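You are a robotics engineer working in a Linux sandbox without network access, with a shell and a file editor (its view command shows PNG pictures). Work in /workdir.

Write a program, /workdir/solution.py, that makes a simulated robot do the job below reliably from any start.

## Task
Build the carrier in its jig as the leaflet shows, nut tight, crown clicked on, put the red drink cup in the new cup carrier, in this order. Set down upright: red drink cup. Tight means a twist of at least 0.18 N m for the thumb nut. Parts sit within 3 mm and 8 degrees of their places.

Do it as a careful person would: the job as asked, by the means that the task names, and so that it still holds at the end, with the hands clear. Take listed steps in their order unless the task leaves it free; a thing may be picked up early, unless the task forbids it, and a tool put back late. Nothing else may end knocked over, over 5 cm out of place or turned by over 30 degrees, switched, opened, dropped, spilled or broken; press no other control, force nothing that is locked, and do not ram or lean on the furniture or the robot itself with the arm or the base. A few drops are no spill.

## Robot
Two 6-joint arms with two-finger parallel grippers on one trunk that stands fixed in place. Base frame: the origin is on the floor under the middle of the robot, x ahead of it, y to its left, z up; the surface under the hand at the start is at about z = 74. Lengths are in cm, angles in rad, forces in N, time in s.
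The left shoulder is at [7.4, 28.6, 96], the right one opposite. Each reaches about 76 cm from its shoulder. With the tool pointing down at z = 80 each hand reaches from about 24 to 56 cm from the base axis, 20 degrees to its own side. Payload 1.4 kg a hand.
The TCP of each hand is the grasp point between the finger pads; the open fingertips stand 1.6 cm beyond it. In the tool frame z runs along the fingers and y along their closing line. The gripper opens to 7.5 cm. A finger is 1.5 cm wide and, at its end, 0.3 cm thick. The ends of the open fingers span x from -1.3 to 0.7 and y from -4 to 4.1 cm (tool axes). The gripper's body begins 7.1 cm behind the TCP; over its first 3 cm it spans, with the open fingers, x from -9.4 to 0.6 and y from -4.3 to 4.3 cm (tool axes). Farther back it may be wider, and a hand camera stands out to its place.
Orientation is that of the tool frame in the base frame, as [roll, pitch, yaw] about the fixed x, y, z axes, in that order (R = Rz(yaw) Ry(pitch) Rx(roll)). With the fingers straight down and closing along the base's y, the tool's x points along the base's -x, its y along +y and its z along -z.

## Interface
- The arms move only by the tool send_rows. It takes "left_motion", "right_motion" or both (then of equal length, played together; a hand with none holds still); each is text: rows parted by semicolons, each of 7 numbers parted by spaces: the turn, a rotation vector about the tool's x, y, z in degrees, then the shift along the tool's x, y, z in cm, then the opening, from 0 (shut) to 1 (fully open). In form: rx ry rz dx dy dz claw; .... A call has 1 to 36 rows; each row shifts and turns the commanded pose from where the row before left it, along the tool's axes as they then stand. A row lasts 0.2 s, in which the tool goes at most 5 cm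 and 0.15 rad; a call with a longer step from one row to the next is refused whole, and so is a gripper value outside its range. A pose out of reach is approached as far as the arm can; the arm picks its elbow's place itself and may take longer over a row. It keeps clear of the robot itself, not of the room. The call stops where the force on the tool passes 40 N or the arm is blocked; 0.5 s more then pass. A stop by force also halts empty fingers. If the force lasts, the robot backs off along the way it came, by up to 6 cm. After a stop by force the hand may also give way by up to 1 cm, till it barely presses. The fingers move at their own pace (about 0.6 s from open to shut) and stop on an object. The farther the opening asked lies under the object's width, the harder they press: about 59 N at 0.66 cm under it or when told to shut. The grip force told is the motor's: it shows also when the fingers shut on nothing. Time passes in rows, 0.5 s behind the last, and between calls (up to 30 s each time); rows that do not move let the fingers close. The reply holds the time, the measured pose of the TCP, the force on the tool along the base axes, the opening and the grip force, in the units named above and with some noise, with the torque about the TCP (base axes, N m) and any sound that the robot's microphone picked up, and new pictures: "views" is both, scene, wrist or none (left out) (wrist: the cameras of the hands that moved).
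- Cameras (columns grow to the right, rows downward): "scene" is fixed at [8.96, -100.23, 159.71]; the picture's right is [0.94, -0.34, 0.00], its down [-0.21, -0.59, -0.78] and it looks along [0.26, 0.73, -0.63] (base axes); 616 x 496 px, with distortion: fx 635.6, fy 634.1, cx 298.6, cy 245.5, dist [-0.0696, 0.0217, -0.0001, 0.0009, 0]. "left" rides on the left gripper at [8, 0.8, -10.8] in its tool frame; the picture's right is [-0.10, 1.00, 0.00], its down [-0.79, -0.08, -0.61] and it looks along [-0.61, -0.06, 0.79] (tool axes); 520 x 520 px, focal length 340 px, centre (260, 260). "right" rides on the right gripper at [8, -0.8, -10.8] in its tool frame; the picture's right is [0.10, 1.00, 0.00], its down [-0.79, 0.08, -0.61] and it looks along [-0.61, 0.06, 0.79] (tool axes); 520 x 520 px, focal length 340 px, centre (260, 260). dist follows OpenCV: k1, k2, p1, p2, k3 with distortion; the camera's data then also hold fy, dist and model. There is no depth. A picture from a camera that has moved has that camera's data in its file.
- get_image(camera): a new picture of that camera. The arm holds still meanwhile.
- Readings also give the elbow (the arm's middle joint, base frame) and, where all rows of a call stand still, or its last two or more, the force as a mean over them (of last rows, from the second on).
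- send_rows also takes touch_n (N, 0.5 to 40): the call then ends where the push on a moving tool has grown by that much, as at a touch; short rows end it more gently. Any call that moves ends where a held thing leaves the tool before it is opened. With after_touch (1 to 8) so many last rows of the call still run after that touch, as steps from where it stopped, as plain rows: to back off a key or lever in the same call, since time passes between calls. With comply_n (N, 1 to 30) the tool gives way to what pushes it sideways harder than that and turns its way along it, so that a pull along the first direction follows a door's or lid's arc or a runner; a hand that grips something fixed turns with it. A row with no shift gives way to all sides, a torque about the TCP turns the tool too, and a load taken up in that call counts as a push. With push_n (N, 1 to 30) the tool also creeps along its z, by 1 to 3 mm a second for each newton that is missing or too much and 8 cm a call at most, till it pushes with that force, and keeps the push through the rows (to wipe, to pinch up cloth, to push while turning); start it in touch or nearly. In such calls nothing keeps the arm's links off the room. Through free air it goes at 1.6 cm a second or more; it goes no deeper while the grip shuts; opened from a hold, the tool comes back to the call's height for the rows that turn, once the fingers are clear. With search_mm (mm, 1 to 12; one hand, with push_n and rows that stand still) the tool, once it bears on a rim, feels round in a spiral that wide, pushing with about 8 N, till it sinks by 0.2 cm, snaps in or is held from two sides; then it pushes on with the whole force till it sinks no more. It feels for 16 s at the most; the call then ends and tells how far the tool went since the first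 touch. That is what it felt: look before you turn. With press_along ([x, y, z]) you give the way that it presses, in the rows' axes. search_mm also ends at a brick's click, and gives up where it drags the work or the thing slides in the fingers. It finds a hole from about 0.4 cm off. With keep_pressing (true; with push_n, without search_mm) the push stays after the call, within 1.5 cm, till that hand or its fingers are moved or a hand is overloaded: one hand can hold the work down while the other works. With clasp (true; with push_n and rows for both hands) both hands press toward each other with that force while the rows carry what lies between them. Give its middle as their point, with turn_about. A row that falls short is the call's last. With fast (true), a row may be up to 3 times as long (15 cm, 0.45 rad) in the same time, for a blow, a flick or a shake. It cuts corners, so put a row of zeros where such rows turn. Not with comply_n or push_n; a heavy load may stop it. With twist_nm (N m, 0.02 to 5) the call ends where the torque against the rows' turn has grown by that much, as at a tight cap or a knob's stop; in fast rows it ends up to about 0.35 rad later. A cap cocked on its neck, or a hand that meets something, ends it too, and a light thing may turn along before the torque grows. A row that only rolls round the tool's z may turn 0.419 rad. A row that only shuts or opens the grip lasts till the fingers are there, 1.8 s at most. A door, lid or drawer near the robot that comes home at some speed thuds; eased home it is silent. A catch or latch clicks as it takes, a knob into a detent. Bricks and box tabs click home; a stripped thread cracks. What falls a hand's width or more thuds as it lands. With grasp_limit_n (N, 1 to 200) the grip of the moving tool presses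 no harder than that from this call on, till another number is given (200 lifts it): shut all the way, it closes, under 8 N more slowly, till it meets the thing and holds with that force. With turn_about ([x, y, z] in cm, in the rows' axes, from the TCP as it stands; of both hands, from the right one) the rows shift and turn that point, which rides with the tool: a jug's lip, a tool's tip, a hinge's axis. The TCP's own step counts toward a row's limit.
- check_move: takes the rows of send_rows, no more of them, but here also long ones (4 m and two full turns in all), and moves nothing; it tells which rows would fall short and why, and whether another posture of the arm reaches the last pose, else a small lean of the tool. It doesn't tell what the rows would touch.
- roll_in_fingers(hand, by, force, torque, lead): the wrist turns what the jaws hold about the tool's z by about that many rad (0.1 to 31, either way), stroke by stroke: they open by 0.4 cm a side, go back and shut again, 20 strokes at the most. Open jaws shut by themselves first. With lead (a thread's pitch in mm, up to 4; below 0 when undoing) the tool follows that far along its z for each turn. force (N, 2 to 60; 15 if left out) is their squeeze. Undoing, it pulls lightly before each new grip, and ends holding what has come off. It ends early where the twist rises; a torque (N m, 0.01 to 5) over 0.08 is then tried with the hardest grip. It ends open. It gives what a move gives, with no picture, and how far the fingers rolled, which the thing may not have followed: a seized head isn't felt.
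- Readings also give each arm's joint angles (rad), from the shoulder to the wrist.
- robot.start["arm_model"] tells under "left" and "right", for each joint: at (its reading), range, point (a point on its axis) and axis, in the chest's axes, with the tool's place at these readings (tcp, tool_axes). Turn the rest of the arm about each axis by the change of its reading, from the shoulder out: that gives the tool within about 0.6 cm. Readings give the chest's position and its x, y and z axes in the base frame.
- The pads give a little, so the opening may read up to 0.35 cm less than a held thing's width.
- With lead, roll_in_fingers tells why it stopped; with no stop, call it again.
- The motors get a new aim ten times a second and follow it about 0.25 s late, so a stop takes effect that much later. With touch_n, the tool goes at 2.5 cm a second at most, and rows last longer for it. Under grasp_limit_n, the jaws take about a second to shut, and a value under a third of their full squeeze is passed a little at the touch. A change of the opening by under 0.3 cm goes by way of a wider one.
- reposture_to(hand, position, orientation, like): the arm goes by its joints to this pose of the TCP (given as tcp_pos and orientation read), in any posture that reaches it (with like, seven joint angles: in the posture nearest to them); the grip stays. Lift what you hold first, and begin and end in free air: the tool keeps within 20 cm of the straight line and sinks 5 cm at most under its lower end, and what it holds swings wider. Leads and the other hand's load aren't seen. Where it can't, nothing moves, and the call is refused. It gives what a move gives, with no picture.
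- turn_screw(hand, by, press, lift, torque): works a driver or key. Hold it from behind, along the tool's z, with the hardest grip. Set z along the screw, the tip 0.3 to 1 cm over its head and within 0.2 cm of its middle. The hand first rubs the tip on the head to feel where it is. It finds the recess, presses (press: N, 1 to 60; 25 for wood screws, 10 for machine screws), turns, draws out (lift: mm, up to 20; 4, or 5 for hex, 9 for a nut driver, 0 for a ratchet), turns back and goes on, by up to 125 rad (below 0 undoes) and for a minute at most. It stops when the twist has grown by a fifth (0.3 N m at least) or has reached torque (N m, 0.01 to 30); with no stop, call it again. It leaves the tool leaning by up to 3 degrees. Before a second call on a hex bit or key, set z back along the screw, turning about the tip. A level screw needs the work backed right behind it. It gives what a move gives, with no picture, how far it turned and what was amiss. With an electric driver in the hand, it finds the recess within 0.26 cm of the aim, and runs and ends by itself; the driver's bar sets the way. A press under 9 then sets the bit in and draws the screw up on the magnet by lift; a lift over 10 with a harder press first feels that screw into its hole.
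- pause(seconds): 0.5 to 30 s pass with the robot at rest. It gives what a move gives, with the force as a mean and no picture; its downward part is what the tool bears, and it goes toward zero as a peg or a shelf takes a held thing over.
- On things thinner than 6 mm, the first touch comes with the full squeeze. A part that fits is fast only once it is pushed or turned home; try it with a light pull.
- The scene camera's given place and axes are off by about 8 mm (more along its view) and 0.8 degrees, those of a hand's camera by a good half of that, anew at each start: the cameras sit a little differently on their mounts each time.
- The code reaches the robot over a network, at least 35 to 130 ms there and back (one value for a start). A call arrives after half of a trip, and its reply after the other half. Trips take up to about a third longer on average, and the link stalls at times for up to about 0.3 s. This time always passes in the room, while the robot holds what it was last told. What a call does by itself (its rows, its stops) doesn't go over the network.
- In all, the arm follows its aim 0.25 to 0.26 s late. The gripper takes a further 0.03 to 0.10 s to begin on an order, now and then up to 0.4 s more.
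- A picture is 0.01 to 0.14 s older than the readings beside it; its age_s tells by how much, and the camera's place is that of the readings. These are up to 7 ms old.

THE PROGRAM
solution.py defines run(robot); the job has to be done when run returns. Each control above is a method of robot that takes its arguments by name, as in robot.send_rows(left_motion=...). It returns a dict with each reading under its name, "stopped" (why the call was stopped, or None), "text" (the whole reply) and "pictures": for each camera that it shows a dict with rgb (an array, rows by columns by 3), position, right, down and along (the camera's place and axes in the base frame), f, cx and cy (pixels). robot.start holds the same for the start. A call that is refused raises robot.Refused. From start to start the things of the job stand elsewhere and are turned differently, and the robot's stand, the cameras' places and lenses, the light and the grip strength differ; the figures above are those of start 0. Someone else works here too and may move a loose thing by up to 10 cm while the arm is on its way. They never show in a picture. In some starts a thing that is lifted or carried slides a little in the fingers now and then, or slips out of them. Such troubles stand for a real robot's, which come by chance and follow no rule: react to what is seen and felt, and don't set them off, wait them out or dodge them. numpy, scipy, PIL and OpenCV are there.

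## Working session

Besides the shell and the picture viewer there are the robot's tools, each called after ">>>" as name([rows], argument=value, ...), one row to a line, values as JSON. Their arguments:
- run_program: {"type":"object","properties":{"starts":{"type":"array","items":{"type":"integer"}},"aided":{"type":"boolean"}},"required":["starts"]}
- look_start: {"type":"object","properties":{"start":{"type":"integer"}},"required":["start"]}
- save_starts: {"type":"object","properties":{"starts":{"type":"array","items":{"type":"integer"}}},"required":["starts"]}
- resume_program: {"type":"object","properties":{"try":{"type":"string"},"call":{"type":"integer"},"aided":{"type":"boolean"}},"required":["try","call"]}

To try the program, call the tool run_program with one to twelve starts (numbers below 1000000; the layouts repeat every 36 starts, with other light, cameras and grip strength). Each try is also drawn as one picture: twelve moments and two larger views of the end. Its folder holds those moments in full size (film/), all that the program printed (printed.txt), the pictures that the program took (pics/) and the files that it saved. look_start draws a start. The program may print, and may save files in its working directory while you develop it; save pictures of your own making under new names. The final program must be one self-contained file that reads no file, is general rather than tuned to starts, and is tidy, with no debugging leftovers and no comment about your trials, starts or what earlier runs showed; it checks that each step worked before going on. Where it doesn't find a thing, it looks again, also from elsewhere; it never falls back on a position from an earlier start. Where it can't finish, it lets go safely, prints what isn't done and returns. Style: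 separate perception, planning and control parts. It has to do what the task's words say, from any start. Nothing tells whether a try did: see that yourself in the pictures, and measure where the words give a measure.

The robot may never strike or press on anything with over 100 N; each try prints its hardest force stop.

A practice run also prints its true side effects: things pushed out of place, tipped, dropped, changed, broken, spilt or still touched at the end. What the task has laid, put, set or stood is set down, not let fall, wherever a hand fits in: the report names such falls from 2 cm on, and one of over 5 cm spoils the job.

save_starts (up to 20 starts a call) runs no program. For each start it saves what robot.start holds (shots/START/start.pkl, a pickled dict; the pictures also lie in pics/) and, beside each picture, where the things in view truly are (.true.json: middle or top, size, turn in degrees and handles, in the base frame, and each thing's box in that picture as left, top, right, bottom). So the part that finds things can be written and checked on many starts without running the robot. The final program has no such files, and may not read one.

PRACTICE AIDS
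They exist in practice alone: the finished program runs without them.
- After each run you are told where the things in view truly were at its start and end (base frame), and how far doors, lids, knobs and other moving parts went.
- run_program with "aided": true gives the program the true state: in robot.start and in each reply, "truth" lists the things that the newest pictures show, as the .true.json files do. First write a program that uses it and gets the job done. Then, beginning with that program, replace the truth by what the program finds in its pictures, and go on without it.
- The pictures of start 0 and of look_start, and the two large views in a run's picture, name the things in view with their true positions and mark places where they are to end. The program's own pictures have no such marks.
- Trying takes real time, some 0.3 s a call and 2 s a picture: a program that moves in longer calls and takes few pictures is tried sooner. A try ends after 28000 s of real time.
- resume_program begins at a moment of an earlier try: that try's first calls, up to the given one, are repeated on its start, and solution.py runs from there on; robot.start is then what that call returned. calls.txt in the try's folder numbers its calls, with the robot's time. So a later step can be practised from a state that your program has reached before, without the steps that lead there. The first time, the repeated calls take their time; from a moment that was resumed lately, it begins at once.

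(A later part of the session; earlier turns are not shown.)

```bash
cd /workdir; cat src/30_vision.py src/40_estimate.py
```

```text
# ======================================================================================
# Perception: pictures, and fitting a shape's edges to them
# ======================================================================================

def sample(image, at):
    at = at.astype(np.float32)
    return cv2.remap(image, at[..., 0], at[..., 1], cv2.INTER_LINEAR, borderMode=cv2.BORDER_REPLICATE)


def ramp(value, low, high):
    return np.clip((value - low) / (high - low), 0, 1)


class Picture:
    """A hand camera's picture, white-balanced on the grey gripper that it always shows."""

    def __init__(self, data, hand, width):
        self.hand, self.width, self.rgb = hand, width, data["rgb"]
        self.focal, self.centre = data["f"], np.array([data["cx"], data["cy"]]) - 0.5
        rgb = self.rgb.astype(np.float32)
        self.colours = cv2.GaussianBlur(rgb, (0, 0), 0.7)
        grey = np.median(cv2.blur(rgb[-80:-10, 130:-130], (7, 7)).reshape(-1, 3), 0) + 1
        balanced = cv2.GaussianBlur(rgb, (0, 0), 1.0) * (grey[1] / grey)
        logs = np.log(balanced + 8)
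        self.red, self.blue = logs[..., 0] - logs[..., 1], logs[..., 2] - logs[..., 1]
        self.light = np.log(self.colours.mean(2) + 15)
        self.grain = np.percentile(np.linalg.norm(np.diff(cv2.blur(self.colours, (1, 3)), axis=1), axis=2), 40)
        self.tones, self.fields = {}, {}
        self.free = np.ones(rgb.shape[:2], np.uint8)

    def project(self, camera, points):
        local = (points - camera[:3, 3]) @ camera[:3, :3]
        return local[..., :2] / np.maximum(local[..., 2:], 0.5) * self.focal + self.centre

    def on_level(self, camera, pixel, z):
        """The point at height z that shows at a pixel; None above the horizon."""
        ray = camera[:3, :3] @ np.r_[(pixel - self.centre) / self.focal, 1]
        return camera[:3, 3] + ray * (z - camera[2, 3]) / ray[2] if ray[2] < -0.2 else None

    def mask_gripper(self, mount):
        hidden = np.zeros_like(self.free)
        for finger in finger_contours(self.hand, self.width):
            pad = finger[3, 1]
            root = [(0.55, pad, -1.0), (0.6, pad, -7.0), (-6.0, pad, -5.0), finger[0] * [1, 1.12, 1.3]]
            for points in (np.vstack([finger[1:6], root[:1]]), np.vstack([finger[[0, 1, 5, 6]], root])):
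                cv2.fillConvexPoly(hidden, cv2.convexHull(self.project(mount, points).astype(np.int32)), 1)
        hidden[int(self.project(mount, np.array([-4.4, 0, -2.9]))[1]):] = 1
        self.free = 1 - cv2.dilate(hidden, np.ones((7, 7), np.uint8))
        self.free[:4] = self.free[:, :4] = self.free[:, -4:] = 0

    def shows(self, pixels):
        index = np.clip(np.round(pixels), 0, len(self.free) - 1).astype(int)
        return self.free[index[..., 1], index[..., 0]] > 0

    def tone(self, name):
        """A map that is high inside a thing of that tone; a step of one is a clear edge."""
        if name not in self.tones:
            red, blue = self.red, self.blue
            self.tones[name] = {
                "blue": lambda: ramp(blue - red, 0.25, 0.6),
                "green": lambda: ramp(np.minimum(-red, -blue), 0.15, 0.5),
                "red": lambda: ramp(red + np.minimum(blue + 0.3, 0), 0.3, 0.8),
                "brown": lambda: ramp(np.minimum(2 * red, -blue), 0.08, 0.27) * ramp(red - blue, 1.0, 0.8),
                "gold": lambda: ramp(-blue, 0.3, 0.75) * ramp(red, -0.15, 0.0) * ramp(red + blue, -0.1, -0.4),
                "dark": lambda: -5 * self.light,
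                "light": lambda: 7 * self.light,
                "any": lambda: 7 * self.light,
            }[name]().astype(np.float32)
        return self.tones[name]

    def field(self, name):
        """The direction in which a tone falls, near clear edges, spread over a few pixels."""
        if name not in self.fields:
            smooth = cv2.GaussianBlur(self.tone(name), (0, 0), 1.5)
            slope = np.dstack([cv2.Sobel(smooth, cv2.CV_32F, *order) for order in ((1, 0), (0, 1))]) / -8
            self.fields[name] = slope / np.sqrt((slope ** 2).sum(2, keepdims=True) + 0.06 ** 2) * self.free[..., None]
        return self.fields[name]

    def blobs(self, name):
        """Middle and area of each patch of a colour."""
        mask = ((self.tone(name) > 0.6) & (self.free > 0)).astype(np.uint8)
        count, _, stats, middles = cv2.connectedComponentsWithStats(mask)
        return [(middles[i], stats[i, cv2.CC_STAT_AREA]) for i in range(1, count)]


class Edges:
    """Points on the edges that a camera should see of something, and how they lie in its picture.

    A weight below zero marks the rim of a hole."""

    def __init__(self, picture, camera, contours, place, blockers=(), masked=True):
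        contours = [c for c in contours if len(c[0]) and c[3] != "none"]
        points = apply(place, np.vstack([c[0] for c in contours]))
        tangents, outward = (np.vstack([c[i] for c in contours]) @ place[:3, :3].T for i in (1, 2))
        tones, weights = (np.concatenate([[c[i]] * len(c[0]) for c in contours]) for i in (3, 4))
        pixels = picture.project(camera, points)
        along = unit(picture.project(camera, points + 0.01 * tangents) - pixels)
        normals = np.c_[along[:, 1], -along[:, 0]]
        normals *= np.where(((picture.project(camera, points + 0.01 * outward) - pixels) * normals).sum(1) < 0, -1, 1)[:, None]
        keep = picture.shows(pixels) if masked else (abs(pixels - picture.centre) < picture.centre - 4).all(1)
        for shape, where in blockers:
            local = inverse(where)
            ahead, eye = apply(local, points), apply(local, camera[:3, 3])
            for solid in shape.solids:
                keep &= solid.clear or ~solid.hides(ahead, eye)
        self.picture, self.camera, self.origin = picture, camera, place[:3, 3]
        self.share = abs(weights[keep]).sum() / abs(weights).sum()
        self.points, self.pixels, self.normals = points[keep], pixels[keep], normals[keep]
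        self.tones, self.weights, self.outer = tones[keep], abs(weights[keep]), weights[keep] > 0.5

    def join(self, others, origin):
        for name in ("points", "pixels", "normals", "tones", "weights", "outer"):
            setattr(self, name, np.concatenate([getattr(edges, name) for edges in [self, *others]]))
        self.origin = origin
        return self

    def slopes(self):
        """Pixels along each normal per turn and shift of the thing, and per blur that swells it."""
        local = apply(inverse(self.camera), self.points)
        pull = np.c_[self.normals, -(self.normals * local[:, :2]).sum(1) / local[:, 2]] / local[:, 2:]
        pull = self.picture.focal * pull @ self.camera[:3, :3].T
        return np.c_[np.cross(self.points - self.origin, pull), pull, self.outer]

    def scan(self, shifts, limit=70):
        """How well the picture agrees with the edges, for each of many shifts in space."""
        pick = np.unique(np.linspace(0, len(self.points) - 1, limit).astype(int))
        moved = (self.points[pick, None] + shifts).astype(np.float32)
        pixels, total = self.picture.project(self.camera.astype(np.float32), moved), 0
        for tone in set(self.tones[pick]):
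            rows = self.tones[pick] == tone
            field = sample(self.picture.field(tone), pixels[rows])
            normals = self.normals[pick][rows].astype(np.float32)
            agree = field[..., 0] * normals[:, :1] + field[..., 1] * normals[:, 1:]
            agree = agree * agree * agree
            total = total + self.weights[pick][rows] @ (abs(agree) if tone == "any" else np.maximum(agree, -0.2))
        return total / self.weights[pick].sum()

    def measure(self, reach):
        """Distance along each normal to the likeliest edge in the picture, and how clear that is."""
        steps = np.arange(-np.ceil(reach) - 2.5, np.ceil(reach) + 2.6, 0.5)
        line = self.pixels[:, None] + steps[:, None] * self.normals[:, None]
        aside = np.c_[-self.normals[:, 1], self.normals[:, 0]][:, None]
        left, middle, right = (sample(self.picture.colours, line + k * aside) for k in (-1.2, 0, 1.2))
        profile = (left + middle + right) / 3
        rise = np.linalg.norm(profile[:, 5:-3] - profile[:, 3:-5], axis=2)
        slant = np.linalg.norm(left - right, axis=2)[:, 4:-4] / 2.4
        clear = rise ** 2 / (rise ** 2 + (1.5 + 2.5 * self.picture.grain) ** 2 + 3 * slant ** 2)
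        for tone in set(self.tones) - {"any"}:
            rows = self.tones == tone
            values = sample(self.picture.tone(tone), line[rows])
            clear[rows] *= ramp(values[:, :-8] - values[:, 8:], 0, 0.5)
        clear[:, 1:-1] *= (rise[:, 1:-1] >= rise[:, 2:]) & (rise[:, 1:-1] >= rise[:, :-2])
        clear[:, [0, -1]] = 0
        steps = steps[4:-4]
        best = np.clip((clear * (rise + 5) ** 0.4 * np.exp(-(steps / reach) ** 2)).argmax(1), 1, len(steps) - 2)
        rows = np.arange(len(best))
        before, peak, after = (rise[rows, best + k] for k in (-1, 0, 1))
        fine = np.clip(0.5 * (before - after) / np.minimum(before - 2 * peak + after, -1e-6), -1, 1)
        return steps[best] + 0.5 * fine, clear[rows, best]


@dataclass
class Fit:
    """A fitted twist, as a multiple of the prior's root, with what is left of the prior's spread."""
    steps: np.ndarray
    spread: np.ndarray
    twist: np.ndarray
    support: float
    share: float

    @property
    def surprise(self):
        return self.steps @ self.steps

    @property
    def merit(self):
        return self.support + 0.2 * self.share - 0.005 * self.surprise


def fit_edges(edges_at, root):
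    """Find the twist that lays edges_at(twist) on the picture; root is a root of its prior covariance."""
    edges = edges_at(np.zeros(6))
    if len(edges.points) < 8:
        return None
    sight = edges.points.mean(0) - edges.camera[:3, 3]
    across = np.linalg.svd(sight[None])[2][1:]
    pixel = np.linalg.norm(sight) / edges.picture.focal
    pull = across @ np.c_[-skew(edges.points.mean(0) - edges.origin), np.eye(3)] @ root
    spread = pull @ pull.T + (0.3 * pixel) ** 2 * np.eye(2)
    gain = pull.T @ np.linalg.inv(spread)
    slopes = edges.slopes()[:, :6] @ root
    reach = np.clip(2.5 + 2 * np.sqrt((slopes @ (np.eye(6) - gain @ pull) * slopes).sum(1).mean()), 3, 14)
    extent, starts = min(3.5 * np.sqrt(np.linalg.eigvalsh(spread)[-1]), 3.0), [np.zeros(2)]
    if extent > 3 * pixel:
        line = np.linspace(-extent, extent, min(int(extent / pixel) * 2 + 1, 41))
        grid = np.array(np.meshgrid(line, line)).reshape(2, -1).T
        score, starts = edges.scan(grid @ across) - 0.008 * (grid @ np.linalg.inv(spread) * grid).sum(1), []
        floor = score.max() - 0.25
        while len(starts) < 3 and score.max() > floor:
            starts.append(grid[score.argmax()])
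            score[np.linalg.norm(grid - starts[-1], axis=1) < 4.5 * pixel] = -9
    best = None
    for start in starts:
        fit = refine(edges_at, root, np.r_[gain @ start, 0], reach)
        if fit and (best is None or fit.merit > best.merit):
            best = fit
        if best and best.support > 0.88:
            break
    return best


def refine(edges_at, root, steps, reach):
    """Gauss-Newton with a narrowing search. The seventh step is how much blur swells the thing."""
    scale = np.block([[root, np.zeros((6, 1))], [np.zeros((1, 6)), 0.25]])
    while True:
        edges = edges_at(root @ steps[:6])
        if len(edges.points) < 8:
            return None
        offsets, clear = edges.measure(reach)
        slopes = edges.slopes() @ scale
        wanted = offsets + slopes[:, :6] @ steps[:6]
        trust = edges.weights * clear * min(1, 60 / len(offsets)) / max(0.4, reach / 8) ** 2
        for width in (reach, reach / 2, reach / 3):
            weights = trust / (1 + ((wanted - slopes @ steps) / width) ** 2) ** 2
            information = np.eye(7) + slopes.T @ (slopes * weights[:, None])
            steps = np.linalg.solve(information, slopes.T @ (weights * wanted))
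        if reach < 2.3:
            break
        reach = max(0.7 * reach, 2.0)
    fits = (abs(wanted - slopes @ steps) < 1.1) * ramp(clear, 0.1, 0.5)
    weights = edges.weights ** 2
    return Fit(steps[:6], np.linalg.inv(information)[:6, :6], root @ steps[:6],
               fits @ weights / weights.sum(), edges.share)


# ======================================================================================
# Perception: one Kalman filter for the arms' errors and the places of all things
# ======================================================================================

@dataclass(eq=False)
class Thing:
    """pose is in the base frame, or in the tool frame while a hand holds the thing."""
    name: str
    shape: Shape
    slots: slice
    pose: np.ndarray = None
    holder: str = None
    sightings: int = 0
    misses: int = 0
    built: bool = False
    last: np.ndarray = None

    @property
    def kind(self):
        return self.name.rstrip(" 12")


class Estimate:
    """The joints read a little wrong: by an offset, by their play, and by an error that wanders."""

    OFFSET, PLAY, WANDER, BASE, MOUNT = slice(0, 6), slice(6, 12), slice(12, 18), slice(18, 21), slice(21, 27)
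    WANDER_SIZE = 0.13 * DEG
    ARM_SPREAD = np.r_[np.array([1.2, 1.5, 2, 2.5, 2.5, 2.5]) * DEG, [0.08 * DEG] * 6, [WANDER_SIZE] * 6,
                       1.2, 1.2, 0.8, [0.4 * DEG] * 3, 0.4, 0.3, 0.5]
    NAMES = ("jig", "sole board", "crown board", "sole", "shell", "ballast", "crown", "cup",
             "magnet 1", "magnet 2", "washer", "nut")

    def __init__(self, start):
        size = len(self.ARM_SPREAD)
        self.kinematics = {hand: Kinematics(start, hand) for hand in HANDS}
        self.slots = {hand: np.arange(size) + i * size for i, hand in enumerate(HANDS)}
        self.errors = {hand: np.zeros(size) for hand in HANDS}
        self.joints = {hand: self.kinematics[hand].zero for hand in HANDS}
        self.side = {hand: np.zeros(6) for hand in HANDS}
        self.things = {}
        for i, name in enumerate(self.NAMES):
            first = 2 * size + 6 * i
            self.things[name] = Thing(name, SHAPES[name.rstrip(" 12")], slice(first, first + 6))
        self.covariance = np.diag(np.r_[self.ARM_SPREAD, self.ARM_SPREAD, np.ones(6 * len(self.NAMES))] ** 2)
        for hand in HANDS:
            self.errors[hand][self.PLAY] = -np.array([0.1, 0.05, 0.05, 0.05, 0.1, 0.1]) * DEG

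    def __getitem__(self, name):
        return self.things[name]

    def known(self):
        return [thing for thing in self.things.values() if thing.pose is not None]

    def load(self, hand):
        return next((thing for thing in self.known() if thing.holder == hand), None)

    # ---- the arms

    def moved(self, hand, joints):
        travel = joints - self.joints[hand]
        self.joints[hand] = joints
        self.side[hand] = np.clip(self.side[hand] + travel / (0.12 * DEG), -1, 1)
        kept = np.exp(-(abs(travel) + 0.3 * abs(travel).max()) / (8 * DEG) - 0.01)
        slots = self.slots[hand][self.WANDER]
        self.errors[hand][self.WANDER] *= kept
        self.covariance[slots] *= kept[:, None]
        self.covariance[:, slots] *= kept
        self.covariance[slots, slots] += (1 - kept ** 2) * self.WANDER_SIZE ** 2
        slots = self.slots[hand][self.OFFSET]
        self.covariance[slots, slots] += abs(travel).mean() * (0.1 * DEG) ** 2

    def joint_error(self, hand):
        errors = self.errors[hand]
        return errors[self.OFFSET] + errors[self.PLAY] * self.side[hand] + errors[self.WANDER]

    def tool(self, hand, joints=None):
        """Where the tool truly is at these readings (left out: the newest)."""
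        joints = self.joints[hand] if joints is None else joints
        return shifted(self.kinematics[hand].forward(joints + self.joint_error(hand)), self.errors[hand][self.BASE])

    def readings(self, hand, tools):
        """What the joints read when the tool truly has this pose (or these poses)."""
        return self.kinematics[hand].solve(shifted(tools, -self.errors[hand][self.BASE])) - self.joint_error(hand)

    def mount(self, hand):
        return nudged(camera_mount(hand), self.errors[hand][self.MOUNT])

    def camera(self, hand):
        return self.tool(hand) @ self.mount(hand)

    def place(self, thing):
        return self.tool(thing.holder) @ thing.pose if thing.holder else thing.pose

    # ---- how the filter's errors turn and shift a point

    def tool_rows(self, hand, point):
        rows, slots = np.zeros((6, len(self.covariance))), self.slots[hand]
        joints = self.kinematics[hand].jacobian(self.joints[hand] + self.joint_error(hand),
                                                point - self.errors[hand][self.BASE])
        rows[:, slots[self.OFFSET]] = rows[:, slots[self.WANDER]] = joints
        rows[:, slots[self.PLAY]] = joints * self.side[hand]
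        rows[3:, slots[self.BASE]] = np.eye(3)
        return rows

    def camera_rows(self, hand, point):
        rows, turn = self.tool_rows(hand, point), self.tool(hand)[:3, :3]
        lever = skew(point - self.camera(hand)[:3, 3])
        rows[:, self.slots[hand][self.MOUNT]] = np.block([[turn, np.zeros((3, 3))], [-lever @ turn, turn]])
        return rows

    def thing_rows(self, thing):
        if thing.holder:
            rows = self.tool_rows(thing.holder, self.place(thing)[:3, 3])
            rows[:, thing.slots] = np.kron(np.eye(2), self.tool(thing.holder)[:3, :3])
        else:
            rows = np.zeros((6, len(self.covariance)))
            rows[:, thing.slots] = np.eye(6)
        return rows

    def doubt(self, rows):
        return rows @ self.covariance @ rows.T

    # ---- updates

    def correct(self, change):
        self.covariance = (self.covariance + self.covariance.T) / 2
        for hand in HANDS:
            self.errors[hand] += change[self.slots[hand]]
        for thing in self.known():
            thing.pose = nudged(thing.pose, change[thing.slots])

    def absorb(self, rows, root, fit):
        gain = np.linalg.solve(root, rows @ self.covariance).T
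        self.covariance -= gain @ (np.eye(6) - fit.spread) @ gain.T
        self.correct(gain @ fit.steps)

    def impose(self, rows, change, spread, wary=True):
        """Take in that rows @ errors = change, give or take spread, unless that is far-fetched."""
        total = self.doubt(rows) + np.diag(np.square(spread))
        if wary and change @ np.linalg.solve(total, change) > 16 + 2 * len(change):
            return False
        gain = np.linalg.solve(total, rows @ self.covariance).T
        self.covariance -= gain @ total @ gain.T
        self.correct(gain @ change)
        return True

    def set(self, thing, place, spread):
        """Begin anew with a thing."""
        thing.pose, thing.holder, thing.sightings, thing.misses = place, None, 0, 0
        self.covariance[thing.slots] = self.covariance[:, thing.slots] = 0
        self.loosen(thing, spread)

    def forget(self, thing):
        thing.last, thing.pose, thing.holder, thing.built = self.place(thing), None, None, False

    def loosen(self, thing, spread):
        self.covariance[thing.slots, thing.slots] += np.diag(np.square(spread))

    def jostle(self, sideways, turn):
        """What is built may have shifted and turned in the jig, all as one."""
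        ways = np.zeros((len(self.covariance), 3))
        for thing in self.known():
            if thing.built:
                ways[thing.slots, 0] = turn * np.r_[Z, np.cross(Z, thing.pose[:3, 3] - self["sole"].pose[:3, 3])]
                ways[thing.slots][3:5, 1:] = sideways * np.eye(2)
        self.covariance += ways @ ways.T

    def relative_rows(self, thing, base):
        lever = np.eye(6)
        lever[3:, :3] = -skew(self.place(thing)[:3, 3] - base.pose[:3, 3])
        return self.thing_rows(thing) - lever @ self.thing_rows(base)

    def hand_over(self, thing, holder):
        """From now on the thing rides with that hand, or with None stays where it is."""
        place, rows = self.place(thing), self.thing_rows(thing)
        if holder:
            tool = self.tool(holder)
            rows = np.kron(np.eye(2), tool[:3, :3].T) @ (rows - self.tool_rows(holder, place[:3, 3]))
            place = inverse(tool) @ place
        change = np.eye(len(self.covariance))
        change[thing.slots] = rows
        self.covariance = change @ self.covariance @ change.T
        thing.pose, thing.holder = place, holder
```

```bash
cd /workdir; cat src/45_sight.py
```

```text
# ======================================================================================
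# Perception: following known things and finding the others
# ======================================================================================

class Sight:
    """Reads pictures into the estimate."""

    SUPPORT = {"sole": 0.6, "crown": 0.55, "cup": 0.55, "nut": 0.55, "jig": 0.58}

    def __init__(self, estimate):
        self.estimate = estimate

    def read(self, picture, empty=False):
        """Follow all known things. Tells for each whether it is at its place; None if it is out of view."""
        if empty:
            self.calibrate(picture)
        picture.mask_gripper(self.estimate.mount(picture.hand))
        self.align(picture)
        seen = {thing: self.follow(picture, thing) for thing in self.estimate.known()}
        for thing, there in seen.items():
            if there is not None:
                thing.misses = 0 if there else thing.misses + 1
        return seen

    def edges(self, picture, thing, place, solids=None):
        estimate = self.estimate
        camera = estimate.camera(picture.hand)
        eye = apply(inverse(place), camera[:3, 3])
        contours = [contour for solid in solids or thing.shape.solids for contour in solid.contours(eye)]
        blockers, ray = [(thing.shape, place)], unit(camera[:3, 3] - place[:3, 3])
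        for other in estimate.known():
            where = estimate.place(other)
            apart = np.linalg.norm(np.cross(where[:3, 3] - place[:3, 3], ray))
            if other is not thing and not other.shape.flat and \
                    apart < 1.4 * (thing.shape.radius + other.shape.radius) + other.shape.height:
                blockers.append((other.shape, where))
        return Edges(picture, camera, contours, place, blockers)

    def in_view(self, picture, thing):
        place = self.estimate.place(thing)
        local = apply(inverse(self.estimate.camera(picture.hand)), place[:3, 3])
        return (abs(local[:2]).max() < 0.8 * local[2] + 1.5 * thing.shape.radius and np.linalg.norm(local) < 62
                and self.edges(picture, thing, place).share > 0.2)

    def floor(self, picture, point, radius):
        """The covariance of what one fit gets wrong however many edges it has."""
        sight = point - self.estimate.camera(picture.hand)[:3, 3]
        pixel = np.linalg.norm(sight) / picture.focal
        floor = np.diag([(0.6 * pixel / radius) ** 2] * 3 + [(0.2 * pixel) ** 2] * 3)
        floor[3:, 3:] += np.outer(sight, sight) * (0.2 * pixel / radius) ** 2
        return floor

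    def calibrate(self, picture):
        """Find from the empty fingers' contours how the camera sits on its hand."""
        estimate, hand, contours = self.estimate, picture.hand, []
        for finger in finger_contours(hand, picture.width):
            middle = finger[[1, 2, 5]].mean(0)
            for a, b, count in zip(finger, finger[1:], (12, 10, 2, 4, 8, 8)):
                points = a + (np.arange(count)[:, None] + 0.5) / count * (b - a)
                out = (a + b) / 2 - middle if count < 5 else np.sign(middle[1]) * (1 if a[0] > 0 else -1) * Y
                contours.append((points, np.tile(b - a, (count, 1)), np.tile(out, (count, 1)), "dark", 1.0))
        tool, camera = estimate.tool(hand), estimate.camera(hand)
        rows = estimate.tool_rows(hand, tool[:3, 3]) - estimate.camera_rows(hand, tool[:3, 3])
        root = np.linalg.cholesky(estimate.doubt(rows) + self.floor(picture, tool[:3, 3], 4.0))
        fit = fit_edges(lambda twist: Edges(picture, camera, contours, nudged(tool, twist), masked=False), root)
        if fit and fit.support > 0.6 and fit.surprise < 30:
            estimate.absorb(rows, root, fit)

    def align(self, picture):
        """Set the camera roughly right on all large things at once, so that none is mistaken alone."""
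        estimate = self.estimate
        things = [thing for thing in estimate.known() if thing.shape.radius > 4 and not thing.holder
                  and not thing.misses and self.in_view(picture, thing)]
        if len(things) < 2:
            return
        origin = things[0].pose[:3, 3]
        rows = estimate.thing_rows(things[0]) - estimate.camera_rows(picture.hand, origin)
        if not things[0].shape.period:
            rows[2] = estimate.thing_rows(estimate["jig"])[2] - estimate.camera_rows(picture.hand, origin)[2]

        def edges_at(twist):
            move = nudged(pose(origin), twist) @ pose(-origin)
            first, *others = [self.edges(picture, thing, move @ thing.pose) for thing in things]
            return first.join(others, origin + twist[3:])

        fit = fit_edges(edges_at, np.linalg.cholesky(2 * estimate.doubt(rows) + self.floor(picture, origin, 5.0)))
        if fit and fit.support > 0.5:
            estimate.impose(rows, fit.twist, [0.4 * DEG] * 3 + [0.12] * 3, wary=False)

    def match(self, picture, thing):
        estimate = self.estimate
        place = estimate.place(thing)
        rows = estimate.thing_rows(thing) - estimate.camera_rows(picture.hand, place[:3, 3])
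        root = np.linalg.cholesky(estimate.doubt(rows) + self.floor(picture, place[:3, 3], thing.shape.radius))
        return rows, root, fit_edges(lambda twist: self.edges(picture, thing, nudged(place, twist)), root)

    def convincing(self, thing, fit):
        return fit is not None and fit.support > self.SUPPORT.get(thing.name, 0.65) and fit.surprise < 28

    def follow(self, picture, thing):
        if not self.in_view(picture, thing):
            return None
        rows, root, fit = self.match(picture, thing)
        if thing.name == "sole" and not (thing.built or thing.holder) and fit and self.orient(picture, thing, fit):
            rows, root, fit = self.match(picture, thing)
        if fit is None or fit.share < 0.2:
            return None
        if not self.convincing(thing, fit) and fit.share > 0.45:
            before = self.estimate.covariance.copy()
            self.estimate.loosen(thing, [1.5 * DEG] * 3 + [0.2] * 3)
            rows, root, wider = self.match(picture, thing)
            if self.convincing(thing, wider) and wider.support > min(fit.support + 0.1, 0.8):
                fit = wider
            else:
                self.estimate.covariance = before
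        if self.convincing(thing, fit):
            self.estimate.absorb(rows, root, fit)
            thing.sightings += 1
            if not (thing.built or thing.holder or thing.shape.flat):
                self.rest(thing)
            return True
        return False if fit.share > 0.45 else None

    def orient(self, picture, thing, fit):
        """A round thing's narrow key is easily mistaken, so try it at all headings. True if another is better."""
        place, keys = nudged(thing.pose, fit.twist), [s for s in thing.shape.solids if not s.outline.radius]
        turns, scores = np.arange(0, 360, 2) * DEG, []
        for turn in turns:
            edges = self.edges(picture, thing, place @ pose(turn=rot(turn * Z)), keys)
            offsets, clear = edges.measure(2.5) if len(edges.points) else (0, np.zeros(0))
            scores.append(edges.weights @ (clear * np.exp(-(offsets / 1.8) ** 2) - 0.3))
        best = int(np.argmax(scores))
        log("    orient", round(turns[best] / DEG), scores[best], scores[0])  #D
        if scores[best] < max(scores[-1], *scores[:2]) + 1.5:
            return False
        self.estimate.loosen(thing, [0, 0, 2 * DEG, 0.1, 0.1, 0])
        thing.pose = thing.pose @ pose(turn=rot(turns[best] * Z + fit.twist[2] * Z))
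        return True

    def rest(self, thing):
        """A loose thing that seems to rest flat on the table or a board is taken to do so."""
        estimate, shape, levels = self.estimate, thing.shape, [TABLE]
        for other in estimate.known():
            point = apply(inverse(other.pose), thing.pose[:3, 3]) * [1, 1, 0]
            if other.built and gap(other.pose, thing.pose) < other.shape.radius + shape.radius:
                return
            if other.shape.flat and other.shape.solids[0].depth(point + 0.6 * Z) > -0.3:
                top = TABLE + other.shape.height
                levels = [top, top + {"washer": 0.8, "magnet": -0.8}.get(thing.kind, 0)]
        rows, axis = estimate.thing_rows(thing), thing.pose[:3, 2]
        if shape.waist and abs(axis[2]) < 0.5:
            tilts, slant, foot = np.cross(axis, Z)[None], -axis[2:], thing.pose[2, 3] - shape.radius
        else:
            tilts, slant = np.eye(3)[:2], np.cross(axis, Z)[:2] * np.sign(axis[2])
            foot = thing.pose[2, 3] - shape.height * (axis[2] < 0)
        doubt, misses = np.sqrt(estimate.doubt(rows)[5, 5]), np.array(levels) - foot
        miss = misses[abs(misses).argmin()]
        if np.linalg.norm(slant) < 4 * DEG + 0.1 / shape.radius and doubt < 0.25 and abs(miss) < 0.15 + 2 * doubt:
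            estimate.impose(np.vstack([tilts @ rows[:3], rows[5]]), np.r_[slant, miss],
                            [0.3 * DEG] * len(slant) + [0.03], wary=False)

    # ---- finding

    def spots(self, picture, thing):
        """Places (x, y, z, heading) where the thing may show."""
        camera, shape, spots = self.estimate.camera(picture.hand), thing.shape, []
        if thing.last is not None and shape.radius > 3 and not shape.flat and self.over_jig(thing.last):
            spots = [(*thing.last[:2, 3], z, heading(thing.last))
                     for z in np.arange(TABLE + 1.5, min(thing.last[2, 3] + 0.6, TABLE + 8), 1.0)]
        if not shape.colour:
            return spots + self.scan(picture, thing)
        ranked, middle = [], shape.height * (0.6 if thing.name == "cup" else 0.3)
        for pixel, area in picture.blobs(shape.colour):
            ends = [picture.on_level(camera, pixel, TABLE + middle + z) for z in (7.0, 0.7)]
            if ends[0] is None or np.linalg.norm(ends[1] - camera[:3, 3]) > 52 + shape.radius or area <= 25:
                continue
            for point in self.landings(thing, np.linspace(*ends, 43) - middle * Z):
                size = np.sqrt(area / np.pi) * apply(inverse(camera), point)[2] / picture.focal / shape.radius
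                if (0.35 if shape.radius > 3 else 0.5) < size < 1.9:
                    ranked.append((abs(np.log(size)), (*point, 0.0)))
        return spots + [spot for _, spot in sorted(ranked)[:5]]

    def over_jig(self, place):
        jig = self.estimate["jig"]
        return jig.pose is not None and gap(place, jig.pose) < jig.shape.radius + 2

    def landings(self, thing, line):
        """The points of a falling line at which a small stray part would rest on what is built, else its end."""
        inside = np.zeros(len(line), bool)
        if thing.last is not None and thing.shape.radius < 3:
            for other in self.estimate.known():
                for solid in other.shape.solids if other.built else ():
                    inside |= solid.depth(apply(inverse(other.pose), line)) > 0
        return line[1:][inside[1:] & ~inside[:-1]][:3] if inside.any() else line[-1:]

    def scan(self, picture, thing):
        """Slide the thing's edges over all of the table that the picture shows."""
        shape, camera, found = thing.shape, self.estimate.camera(picture.hand), []
        step, tile = (0.6, 12.0) if shape.flat else (0.35, 7.0)
        line = np.arange(-tile / 2, tile / 2, step)
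        shifts = np.array(np.meshgrid(line, line, 0)).reshape(3, -1).T
        turns = np.arange(-shape.period / 2, shape.period / 2, 0.9 / shape.radius) if shape.period else [0]
        for x, y in itertools.product(np.arange(22, 76, tile), np.arange(-60, 64, tile)):
            middle = np.array([x, y, TABLE + (0 if shape.flat else 0.8)])
            if np.linalg.norm(middle - camera[:3, 3]) > 54 or not picture.shows(picture.project(camera, middle + shifts[::7])).any():
                continue
            for turn in turns:
                place = pose(middle, rot(turn * Z))
                eye = apply(inverse(place), camera[:3, 3])
                contours = [contour for solid in shape.solids for contour in solid.contours(eye)]
                edges = Edges(picture, camera, contours, place, masked=False)
                if edges.share > 0.4:
                    score = edges.scan(shifts, 48) * edges.share ** 0.5
                    found.append((score.max(), (*(middle + shifts[score.argmax()]), turn)))
        spots = []
        for score, spot in sorted(found, reverse=True):
            if score > 0.25 and len(spots) < 4 and not self.taken(thing, pose(spot[:3])) and \
                    all(np.hypot(spot[0] - other[0], spot[1] - other[1]) > 1.5 for other in spots):
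                spots.append(spot)
        return spots

    def guesses(self, thing, spot):
        """Poses in which a thing may rest at a spot, each with its spread."""
        (x, y, z, turn), shape = spot, thing.shape
        tilt, rise = {"cup": (1, 0.4), "crown": (6, 0.6), "washer": (2, 0.7)}.get(thing.kind, (2, 0.6))
        if shape.flat:
            z, tilt, rise = TABLE, 0.1, 0.03
        elif z < TABLE + 1:
            z += {"cup": -0.6, "washer": 0.9}.get(thing.kind, 0)
        else:
            tilt = 7
        sideways = 0.2 * shape.radius if shape.colour else 0.4 if z < TABLE + 1 else 0.8
        spread = np.array([tilt * DEG, tilt * DEG, 8 * DEG if shape.period else 1e-3, sideways, sideways, rise])
        headings = {"sole": np.arange(-180, 180, 45) * DEG, "jig": np.array([0, -25, 25]) * DEG}.get(thing.kind, [turn])
        found = [(pose((x, y, z), rot(angle * Z)), spread) for angle in headings]
        if shape.waist:
            if not shape.reversible:
                found.append((pose((x, y, z + shape.height), rot(np.pi * X)), spread))
            for angle in np.arange(0, 180 if shape.reversible else 360, 45) * DEG:
                lying = pose((x, y, z + shape.radius), rot(angle * Z) @ rot(np.pi / 2 * Y))
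                found.append((lying @ pose(-shape.waist * Z), spread + [0, 0, 14 * DEG, 0, 0, 0]))
        return found

    def overlap(self, picture, thing, place):
        """How well a thing's silhouette and the patch of its colour cover each other."""
        camera, drawn = self.estimate.camera(picture.hand), np.zeros_like(picture.free)
        for solid in thing.shape.solids:
            rims = picture.project(camera, apply(place, np.vstack([solid.rim(z)[0] for z in (solid.bottom, solid.top)])))
            cv2.fillConvexPoly(drawn, cv2.convexHull(np.round(rims).astype(np.int32)), 1)
        near = cv2.dilate(drawn, np.ones((1 + int(0.8 * np.sqrt(drawn.sum())),) * 2, np.uint8)) & picture.free
        coloured, drawn = picture.tone(thing.shape.colour)[near > 0] > 0.4, drawn[near > 0] > 0
        return (coloured & drawn).sum() / max((coloured | drawn).sum(), 1)

    def candidates(self, picture, thing, spots):
        """The convincing fits at these spots, best first: (merit, pose, the guess, its spread)."""
        estimate, hand, found = self.estimate, picture.hand, []
        for place, spread in [guess for spot in spots for guess in self.guesses(thing, spot)]:
            if self.taken(thing, place):
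                continue
            sight, slide = place[:3, 3] - estimate.camera(hand)[:3, 3], np.eye(6)
            slide[3:, 3:] = np.outer(sight / min(sight[2], -0.3 * np.linalg.norm(sight)), Z)
            doubt = estimate.doubt(estimate.camera_rows(hand, place[:3, 3])) + np.diag(spread ** 2)
            doubt = slide @ doubt @ slide.T + np.diag(spread ** 2 * [0, 0, 0, 1, 1, 0])
            fit = fit_edges(lambda twist: self.edges(picture, thing, nudged(place, twist)), np.linalg.cholesky(doubt))
            if self.convincing(thing, fit) and fit.share > 0.45:
                fitted = nudged(place, fit.twist)
                merit = fit.merit
                if thing.shape.waist:
                    faint_collar = 0.06 * (fitted[2, 2] < -0.8)
                    merit += self.overlap(picture, thing, fitted) - 0.2 * fit.share + faint_collar
                found.append((merit, fitted, place, spread))
        return sorted(found, key=lambda candidate: -candidate[0])

    def adopt(self, picture, thing, fitted, place, spread):
        """Begin anew with a thing at a fitted pose. False if it does not hold up."""
        estimate, resting = self.estimate, [0, 1, 5]
        estimate.set(thing, fitted, [0.5, 0.5, 0.5, 8, 8, 8])
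        rows = estimate.thing_rows(thing) - estimate.camera_rows(picture.hand, fitted[:3, 3])
        estimate.impose(rows, np.zeros(6), [0.1 / thing.shape.radius ** 0.5] * 3 + [0.3, 0.3, 0.3 + 0.5 / thing.shape.radius])
        estimate.impose(estimate.thing_rows(thing)[resting], twist_between(thing.pose, place)[resting], spread[resting])
        if not self.follow(picture, thing):
            thing.pose = None
        return thing.pose is not None

    def find(self, picture, thing):
        """Look for a thing all over the picture."""
        found = self.candidates(picture, thing, self.spots(picture, thing))
        return bool(found) and self.adopt(picture, thing, *found[0][1:])

    def review(self, picture, thing):
        """From nearby, check which way up a part is that may topple."""
        waist, foot = apply(thing.pose, thing.shape.waist * Z), apply(thing.pose, thing.shape.points)[:, 2].min()
        found = self.candidates(picture, thing, [(*waist[:2], foot, 0.0)])
        likeness = [fitted[:3, 2] @ thing.pose[:3, 2] for _, fitted, *_ in found]
        alike = [merit for (merit, *_), like in zip(found, likeness) if (abs(like) if thing.shape.reversible else like) > 0.9]
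        log("    review", [(round(c[0], 2), round(like, 1)) for c, like in zip(found, likeness)][:4])  #D
        if found and found[0][0] > max(alike, default=0) + 0.03:
            self.adopt(picture, thing, *found[0][1:])

    def taken(self, thing, place):
        """Whether a place is off the table or holds another thing. A stray part may lie on what is built."""
        if not (14 < place[0, 3] < 78 and abs(place[1, 3]) < 68):
            return True
        for other in self.estimate.known():
            beneath = other.built and thing.last is not None and other.shape is not thing.shape
            if other is not thing and not other.holder and not beneath and other.shape.flat == thing.shape.flat and \
                    gap(place, other.pose) < 0.75 * (other.shape.radius + thing.shape.radius) + 0.3:
                return True
        return False
```

```bash
cd /workdir; cat src/50_plan.py
```

```text
# ======================================================================================
# Planning: grips, free paths and places to look from
# ======================================================================================

TIP = np.array([0.05, 0.0, 1.7])


@dataclass
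class Grip:
    """tool is the tool's pose in the part's frame; the widths are the part's and the fingers' beside it."""
    tool: np.ndarray
    width: float
    approach: float
    release: float
    cost: float = 0.0


def make_grip(point, yaw, pitch, roll, *widths, cost=0.0):
    """The fingertips meet at point; roll leans the closing line."""
    turn = rot(yaw * DEG * Z) @ rot(roll * DEG * X) @ pointing(0, pitch * DEG)
    point = rot(yaw * DEG * Z) @ point
    return Grip(pose(point - turn @ TIP, turn), *widths, cost + (pitch / 22) ** 2 + (pitch < 0) * 0.3)


def grips(kind):
    """All the ways to hold a part. Round parts get one heading here, as any other is alike."""
    pitches, sides = range(-27, 39, 5), (-1, 1)
    table = {
        "sole": [((0, 0, 0.7), yaw, 0, *((1.55, 3.6, 2.6) if yaw % 180 else (2.15, 4.2, 3.2))) for yaw in (0, 90, -90)],
        "ballast": [((0, 0, 0.05), yaw, 0, 5.2, 7.0, 6.2) for yaw in (90, -90)],
        "magnet": [((0, 0, 0.8), 0, 0, 1.6, 3.4, 2.0)],
        "shell": [((0, 5.16 * side, 2.65), 0, 0, 0.4, 2.0, 1.4) for side in sides],
        "washer": [((0, 0, -0.3), 0, 0, 3.2, 5.0, 4.0)],
        "nut": [((0, 0, 0.35), 0, 0, 2.6, 4.4, 3.4)],
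        "crown": [((0, 3.6 * side, 2.75), 0, -19 * side, 0.9, 2.6, 2.0) for side in sides],
        "cup": [((0, 3.6 * side, 6.7), 0, -8 * side, 0.5, 3.0, 2.4) for side in sides],
    }
    return [make_grip(np.array(point), yaw, pitch, roll, *widths)
            for point, yaw, roll, *widths in table[kind] for pitch in pitches]


def gripper_points(hand, width):
    """Points on the fingers, the gripper's body and the camera, in tool axes."""
    points = []
    for z in (1.7, 1.2, 0.7, 0.2, -0.4, -1.0, -1.8, -2.7, -3.8, -5.0):
        back = np.interp(z, (-5, -2.7, 0.25, 1.7), (-6.3, -4.4, -1.96, -0.57))
        thick = np.interp(z, (-5, -1, 1.7), (2.4, 0.78, 0.32))
        for x in np.linspace(back, 0.5, 3 + int(-back / 1.2)):
            points += [(x, side * (width / 2 + y), z) for side in (-1, 1) for y in (0, thick)]
    points += itertools.product((-9.4, -6, -3, 0.6), (-4.6, -1.5, 1.5, 4.6), (-7.1, -10))
    return np.vstack([points, camera_mount(hand)[:3, 3] + list(itertools.product((-2, 2), repeat=3))])


@dataclass
class Move:
    """One way to carry a part: who holds it how, and how its frame is spun about its axis at both ends."""
    hand: str
    grip: Grip
    lift_spin: float
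    set_spin: float
    cost: float


class Planner:
    RISE = 6.0
    LEANS = np.array([43, 36, 25, 0, -20, -29, -35]) * DEG
    YAWS = np.arange(-180, 180, 20) * DEG

    def __init__(self, estimate):
        self.estimate, self.margin = estimate, 0.3

    def clearance(self, points, ignore=(), table=True):
        """How far these points (base frame) stay from the table and all resting things."""
        points = points.reshape(-1, 3)
        least = points[:, 2].min() - TABLE if table else 9.0
        for shape, place in [(t.shape, t.pose) for t in self.estimate.known() if not t.holder and t not in ignore]:
            near = points[(points[:, 2] < place[2, 3] + shape.height + 3)
                          & (np.hypot(*(points[:, :2] - place[:2, 3]).T) < 1.45 * shape.radius + 4)]
            if len(near):
                local = apply(inverse(place), near)
                least = min(least, *(-solid.depth(local).max() for solid in shape.solids))
        return least

    def room(self, hand, joints):
        """The angle left to the joints' limits or, at 10 cm a radian, to the robot's body."""
        kinematics = self.estimate.kinematics[hand]
        return np.minimum(kinematics.room(joints), np.nan_to_num(kinematics.body_gap(kinematics.forward(joints)) - self.margin) / 10)

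    def strain(self, hand, tools):
        """How awkward tool poses are for an arm; infinite where it cannot take them."""
        joints = self.estimate.readings(hand, tools)
        room = self.room(hand, joints)
        stretch = np.maximum(1.0 - joints[..., 2], 0)
        cost = 5 * stretch ** 2 + 0.25 * joints[..., 5] ** 2 + 2 * (joints[..., 4] - np.pi / 2) ** 2
        return np.where(room > 0.05, cost + 0.05 / (abs(room) + 0.02), np.inf)

    def easiest(self, hand, tools, thing, width, need, extra=0.0):
        """Of a stack of tool poses at a thing, the cost and the index of the easiest one to come down on."""
        costs = self.strain(hand, tools) + extra
        costs += 0.15 * sum(self.strain(hand, shifted(tools, share * self.RISE * Z)) for share in (0.5, 1))
        points, best = gripper_points(hand, width), (np.inf, 0)
        for i in np.argsort(costs):
            if costs[i] >= best[0]:
                break
            swept = apply(tools[i], points) + np.array([0, 0.8, 2])[:, None, None] * Z
            room = self.clearance(swept[swept[..., 2] > swept[0, :, 2].min() + 0.3], [thing])
            if room > need:
                best = min(best, (costs[i] + 6 * max(0.5 - room, 0), i))
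        return best

    def spins(self, thing, lifting):
        """The turns about its axis that leave a thing as it is. The washer's ledge leaves room on two sides only."""
        board = self.estimate["crown board"]
        board = board.last if board.pose is None else board.pose
        if thing.name == "washer" and lifting and board is not None and thing.pose[2, 3] > TABLE + 0.9 and gap(thing.pose, board) < 13:
            return heading(board) - heading(thing.pose) + np.array([0, -12, 12, -24, 24, 180, 168, 192]) * DEG
        return np.arange(0, 2 * np.pi - 1e-6, thing.shape.period or 10 * DEG)

    def moves(self, thing, start, goal):
        """The ways to carry a thing from start to goal in one grip, best first."""
        found, lifts, sets = [], self.spins(thing, True), self.spins(thing, False)
        starts, goals = (np.array([spun(place, spin) for spin in spins]) for place, spins in ((start, lifts), (goal, sets)))
        for hand, grip in itertools.product(HANDS, grips(thing.kind)):
            cost, first = self.easiest(hand, starts @ grip.tool, thing, grip.approach, 0.1)
            if cost < np.inf:
                more, last = self.easiest(hand, goals @ grip.tool, thing, grip.release, 0.0)
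                if more < np.inf:
                    found.append(Move(hand, grip, lifts[first], sets[last], 0.5 * cost + more + grip.cost))
        return sorted(found, key=lambda move: move.cost)

    def free_spots(self, thing, near, count):
        """Some points of the bare table, short of the leaflet behind the jig; the roomiest and nearest first."""
        spots, chosen, reach = [], [], thing.shape.radius + 1.0
        ring = np.vstack([circle(radius).points[::3] for radius in (0.4 * reach, reach)])
        ring = np.c_[ring, np.full(len(ring), 0.6)]
        for x, y in itertools.product(np.arange(25, self.estimate["jig"].pose[0, 3] + 3, 2.0), np.arange(-44, 45, 2.0)):
            room = self.clearance(ring + (x, y, TABLE), [thing], table=False)
            if room > 0.5:
                spots.append((np.hypot(x - near[0], y - near[1]) + 4 * max(3 - room, 0), x, y))
        for _, x, y in sorted(spots):
            if len(chosen) < count and all(np.hypot(x - other[0], y - other[1]) > 5 for other in chosen):
                chosen.append(np.array([x, y, TABLE]))
        return chosen

    def relay(self, thing, goal):
        """A move to a place on the table from which another grip or hand takes the thing to its goal."""
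        options = []
        for spot in self.free_spots(thing, (36, goal[1, 3] / 2 + thing.pose[1, 3] / 4), 10):
            for turn in (heading(thing.pose), heading(goal))[:2 if thing.shape.period else 1]:
                place = pose(spot, rot(turn * Z))
                first = len(options) < 3 and gap(place, thing.pose) > 3 and self.moves(thing, thing.pose, place)
                second = first and self.moves(thing, place, goal)
                if second:
                    options.append((first[0].cost + second[0].cost, first[0], place))
        return min(options, key=lambda option: option[0], default=(np.inf, None, None))

    def landings(self, thing, held, axes, spots):
        """Tool poses that put a held thing on the table: at each spot, with the given axes turned to each heading."""
        points = apply(pose(turn=axes) @ held, thing.shape.points)
        foot = np.r_[points.mean(0)[:2], points[:, 2].min()]
        return np.array([pose(spot, rot(yaw * Z)) @ pose(-foot, axes) for spot in spots for yaw in self.YAWS])

    def aside(self, thing):
        """A tool pose that sets a held thing down on the table, as level as can be; None if there is none."""
        tool, place = self.estimate.tool(thing.holder), self.estimate.place(thing)
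        spots = self.free_spots(thing, place[:2, 3], 8)
        for share in (1, 0.5, 0) if spots else ():
            axes = rot(share * np.cross(place[:3, 2], Z)) @ tool[:3, :3]
            tools = self.landings(thing, thing.pose, axes, spots)
            far = 0.1 * np.linalg.norm(tools[:, :2, 3] - tool[:2, 3], axis=1)
            cost, best = self.easiest(thing.holder, tools, thing, 2 * thing.shape.radius * (thing.shape.radius < 4.5) + 2, 0.0, far)
            if cost < np.inf:
                return tools[best]
        return None

    def leaning(self, thing, place, pitch):
        """Tool poses that take a toppled part across its waist with the hand leaning by pitch."""
        waist, foot = apply(place, thing.shape.waist * Z), apply(place, thing.shape.points)[:, 2].min()
        along, tools = np.arctan2(place[1, 2], place[0, 2]), []
        for yaw in (along, along + np.pi) if abs(place[2, 2]) < 0.96 else self.YAWS:
            axes = pointing(yaw, pitch)
            tip = waist + 0.55 * axes[:, 2]
            tip[2] = max(tip[2], foot + 0.08 + 0.55 * abs(np.sin(pitch)))
            tools.append(pose(tip - axes @ TIP, axes))
        return np.array(tools)

    def tumble(self, thing):
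        """A move that turns a toppled part toward upright by leaning the hand, and the tool's pose to let go at.

        One such move turns it by a quarter at most: from upside down onto its side, or from there upright."""
        width, options = 2 * thing.shape.radius, []
        for hand, first in itertools.product(HANDS, self.LEANS):
            tools = self.leaning(thing, thing.pose, first)
            for group in tools[:, None] if len(tools) == 2 else [tools]:
                cost, best = self.easiest(hand, group, thing, width + 1.6, 0.1)
                for last in self.LEANS if cost < np.inf else ():
                    held = inverse(group[best]) @ thing.pose
                    tilt = lean(pose(turn=pointing(0, last)) @ held) / DEG
                    tilt = min(tilt, 180 - tilt) if thing.shape.reversible else tilt
                    left = tilt / 6 if tilt < 25 else 12 + abs(tilt - 90) / 6 if 70 < tilt < 108 else 30 if tilt > 170 else np.inf
                    options.append((0.3 * cost + left, hand, held, last, 70 < tilt < 108))
        spots, best = self.free_spots(thing, (thing.pose[:2, 3] + (34, 0)) / 2, 8), (np.inf, None, None)
        for cost, hand, held, last, lying in sorted(options, key=lambda option: option[0]):
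            if cost >= best[0] or not spots:
                break
            tools = self.landings(thing, held, pointing(0, last), spots)
            more, index = self.easiest(hand, tools, thing, width + 1.6, 0.1, self.raising(thing, tools @ held) if lying else 0.0)
            if cost + 0.3 * more < best[0]:
                best = cost + 0.3 * more, Move(hand, Grip(inverse(held), width, width + 1.6, width + 1.6), 0, 0, cost), tools[index]
        return best[1:]

    def raising(self, thing, places):
        """How awkward it would be to begin standing a part up that lies at each of these places."""
        tools = np.array([[self.leaning(thing, place, pitch)[side] for place in places] for pitch, side in ((36 * DEG, 1), (-35 * DEG, 0))])
        return np.min([self.strain(hand, stack) for hand in HANDS for stack in tools], axis=0)

    def stroke(self, place, height, busy):
        """A move that turns the fingertips clockwise about the vertical over a place, if as easy with the busy hand."""
        found = []
        for hand, pitch, half in itertools.product(HANDS, range(0, 31, 2), (50 * DEG, 35 * DEG)):
            grip = make_grip(height * Z, 0, pitch, 0, 2.6, 4.2, 4.2)
            outward = np.arctan2(*(place[:3, 3] - self.estimate.kinematics[hand].base)[1::-1])
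            tools = np.array([pose(place[:3, 3] + rise * Z, rot((outward + share * half) * Z)) @ grip.tool
                              for rise in (0, 3) for share in (-1, 0, 1)])
            cost = self.strain(hand, tools).mean() + (pitch / 10) ** 2 - half + 0.4 * (hand != busy)
            found.append(Move(hand, grip, outward + half, outward - half, cost))
        return min(found, key=lambda move: move.cost)

    def view(self, hand, point, distance, pitches=range(0, 36, 5), headings=(0, -20, 20, -45, 45)):
        """A tool pose whose camera has the point in the free part of its picture; None if there is none."""
        base = self.estimate.kinematics[hand].base
        outward, options = np.arctan2(*(point - base)[1::-1]), []
        for pitch, turn, far in itertools.product(pitches, headings, (1, 1.15, 1.35)):
            axes = pointing(outward + turn * DEG, pitch * DEG)
            eye = point - far * distance * axes @ [-np.sin(15 * DEG), 0, np.cos(15 * DEG)]
            tool = pose(eye - axes @ camera_mount(hand)[:3, 3], axes)
            options.append((0.4 * self.strain(hand, tool) + (pitch / 20) ** 2 + (turn / 45) ** 2 + 5 * (far - 1), tool))
        for cost, tool in sorted(options, key=lambda option: option[0]):
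            if cost < np.inf and self.clearance(apply(tool, gripper_points(hand, FULL_OPENING))) > 2.5:
                return tool
        return None

    def line(self, hand, start, goal, step=1.0):
        """Joint readings along the straight way between two tool poses."""
        twist = twist_between(start, goal)
        count = int(max(np.linalg.norm(twist[3:]), 25 * np.linalg.norm(twist[:3])) / step) + 1
        return self.estimate.readings(hand, np.array([nudged(start, twist * (i + 1) / count) for i in range(count)]))

    def across(self, hand, first, last, load):
        """Joint readings from one tool pose to another: by the joints, but with no dip and no tipping of the load."""
        estimate = self.estimate
        ends = estimate.readings(hand, np.array([first, last]))
        shares = np.linspace(0, 1, int(np.ptp(ends, axis=0).max() / 0.025) + 2)[:, None]
        plain = ends[0] + shares * (ends[1] - ends[0])
        tools = estimate.tool(hand, plain)
        if load:
            axes = unit((first @ load.pose)[:3, 2] * (1 - shares) + (last @ load.pose)[:3, 2] * shares)
            for tool, axis in zip(tools, axes):
                tool[:3, :3] = rot(np.cross((tool @ load.pose)[:3, 2], axis)) @ tool[:3, :3]
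        tools[:, 2, 3] = np.maximum(tools[:, 2, 3], first[2, 3] + shares[:, 0] * (last[2, 3] - first[2, 3]))
        level = estimate.readings(hand, tools)
        for share in (1, 0.5, 0):
            joints = plain + share * np.nan_to_num(level - plain)
            if (self.room(hand, joints) > -0.02).all() and abs(np.diff(joints, axis=0)).max() < 0.12:
                return joints
        return None

    def route(self, hand, goal, width):
        """Joint readings along a free way to a tool pose: up, across and down. None if there is none."""
        estimate = self.estimate
        start, body = estimate.tool(hand), gripper_points(hand, width)
        load = estimate.load(hand)
        if load:
            body = np.vstack([body, apply(load.pose, load.shape.points)])
        if self.room(hand, estimate.readings(hand, goal)) < -0.02:
            return None
        best = (-np.inf, None)
        floors = [apply(end, body)[:, 2].min() for end in (start, goal)]
        wanted = min(1.5, *(0.8 * self.clearance(apply(end, body)) for end in (start, goal)))
        low = [0, 3.5, 5, 6.5, 8] if load or gap(start, goal) < 6 else []
        for level in TABLE + np.array(low + [10, 12, 15, 7, 0]):
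            ends = [self.raised(hand, end, level - floor) for end, floor in zip((start, goal), floors)]
            across = self.across(hand, *ends, load)
            if across is None:
                continue
            tools, count = estimate.tool(hand, across), len(across)
            if load and load.name == "cup" and max(map(lean, tools @ load.pose)) > 16 * DEG:
                continue
            room = min(self.clearance(apply(tools[::2], body)),
                       self.clearance(apply(tools[count // 4:1 - count // 4 or None:2], body)) - (count > 8) * 0.5)
            path = np.vstack([self.line(hand, start, ends[0]), across, self.line(hand, ends[1], goal)])
            if np.isfinite(path).all() and room > best[0]:
                best = room, path
            if best[0] >= wanted:
                break
        return best[1] if best[0] > min(0.3, wanted) - 1e-3 else None

    def raised(self, hand, tool, rise):
        """The tool lifted by up to rise, drawn in or out where the arm needs that."""
        inward = unit((self.estimate.kinematics[hand].base - tool[:3, 3]) * [1, 1, 0])
        for share, draw in itertools.product((1, 0.7, 0.4), (0, 0.4, 0.8, -0.4, -0.8)):
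            higher = shifted(tool, share * max(rise, 0) * (Z + draw * inward))
            if self.room(hand, self.estimate.readings(hand, higher)) > 0.02:
                return higher
        return tool
```

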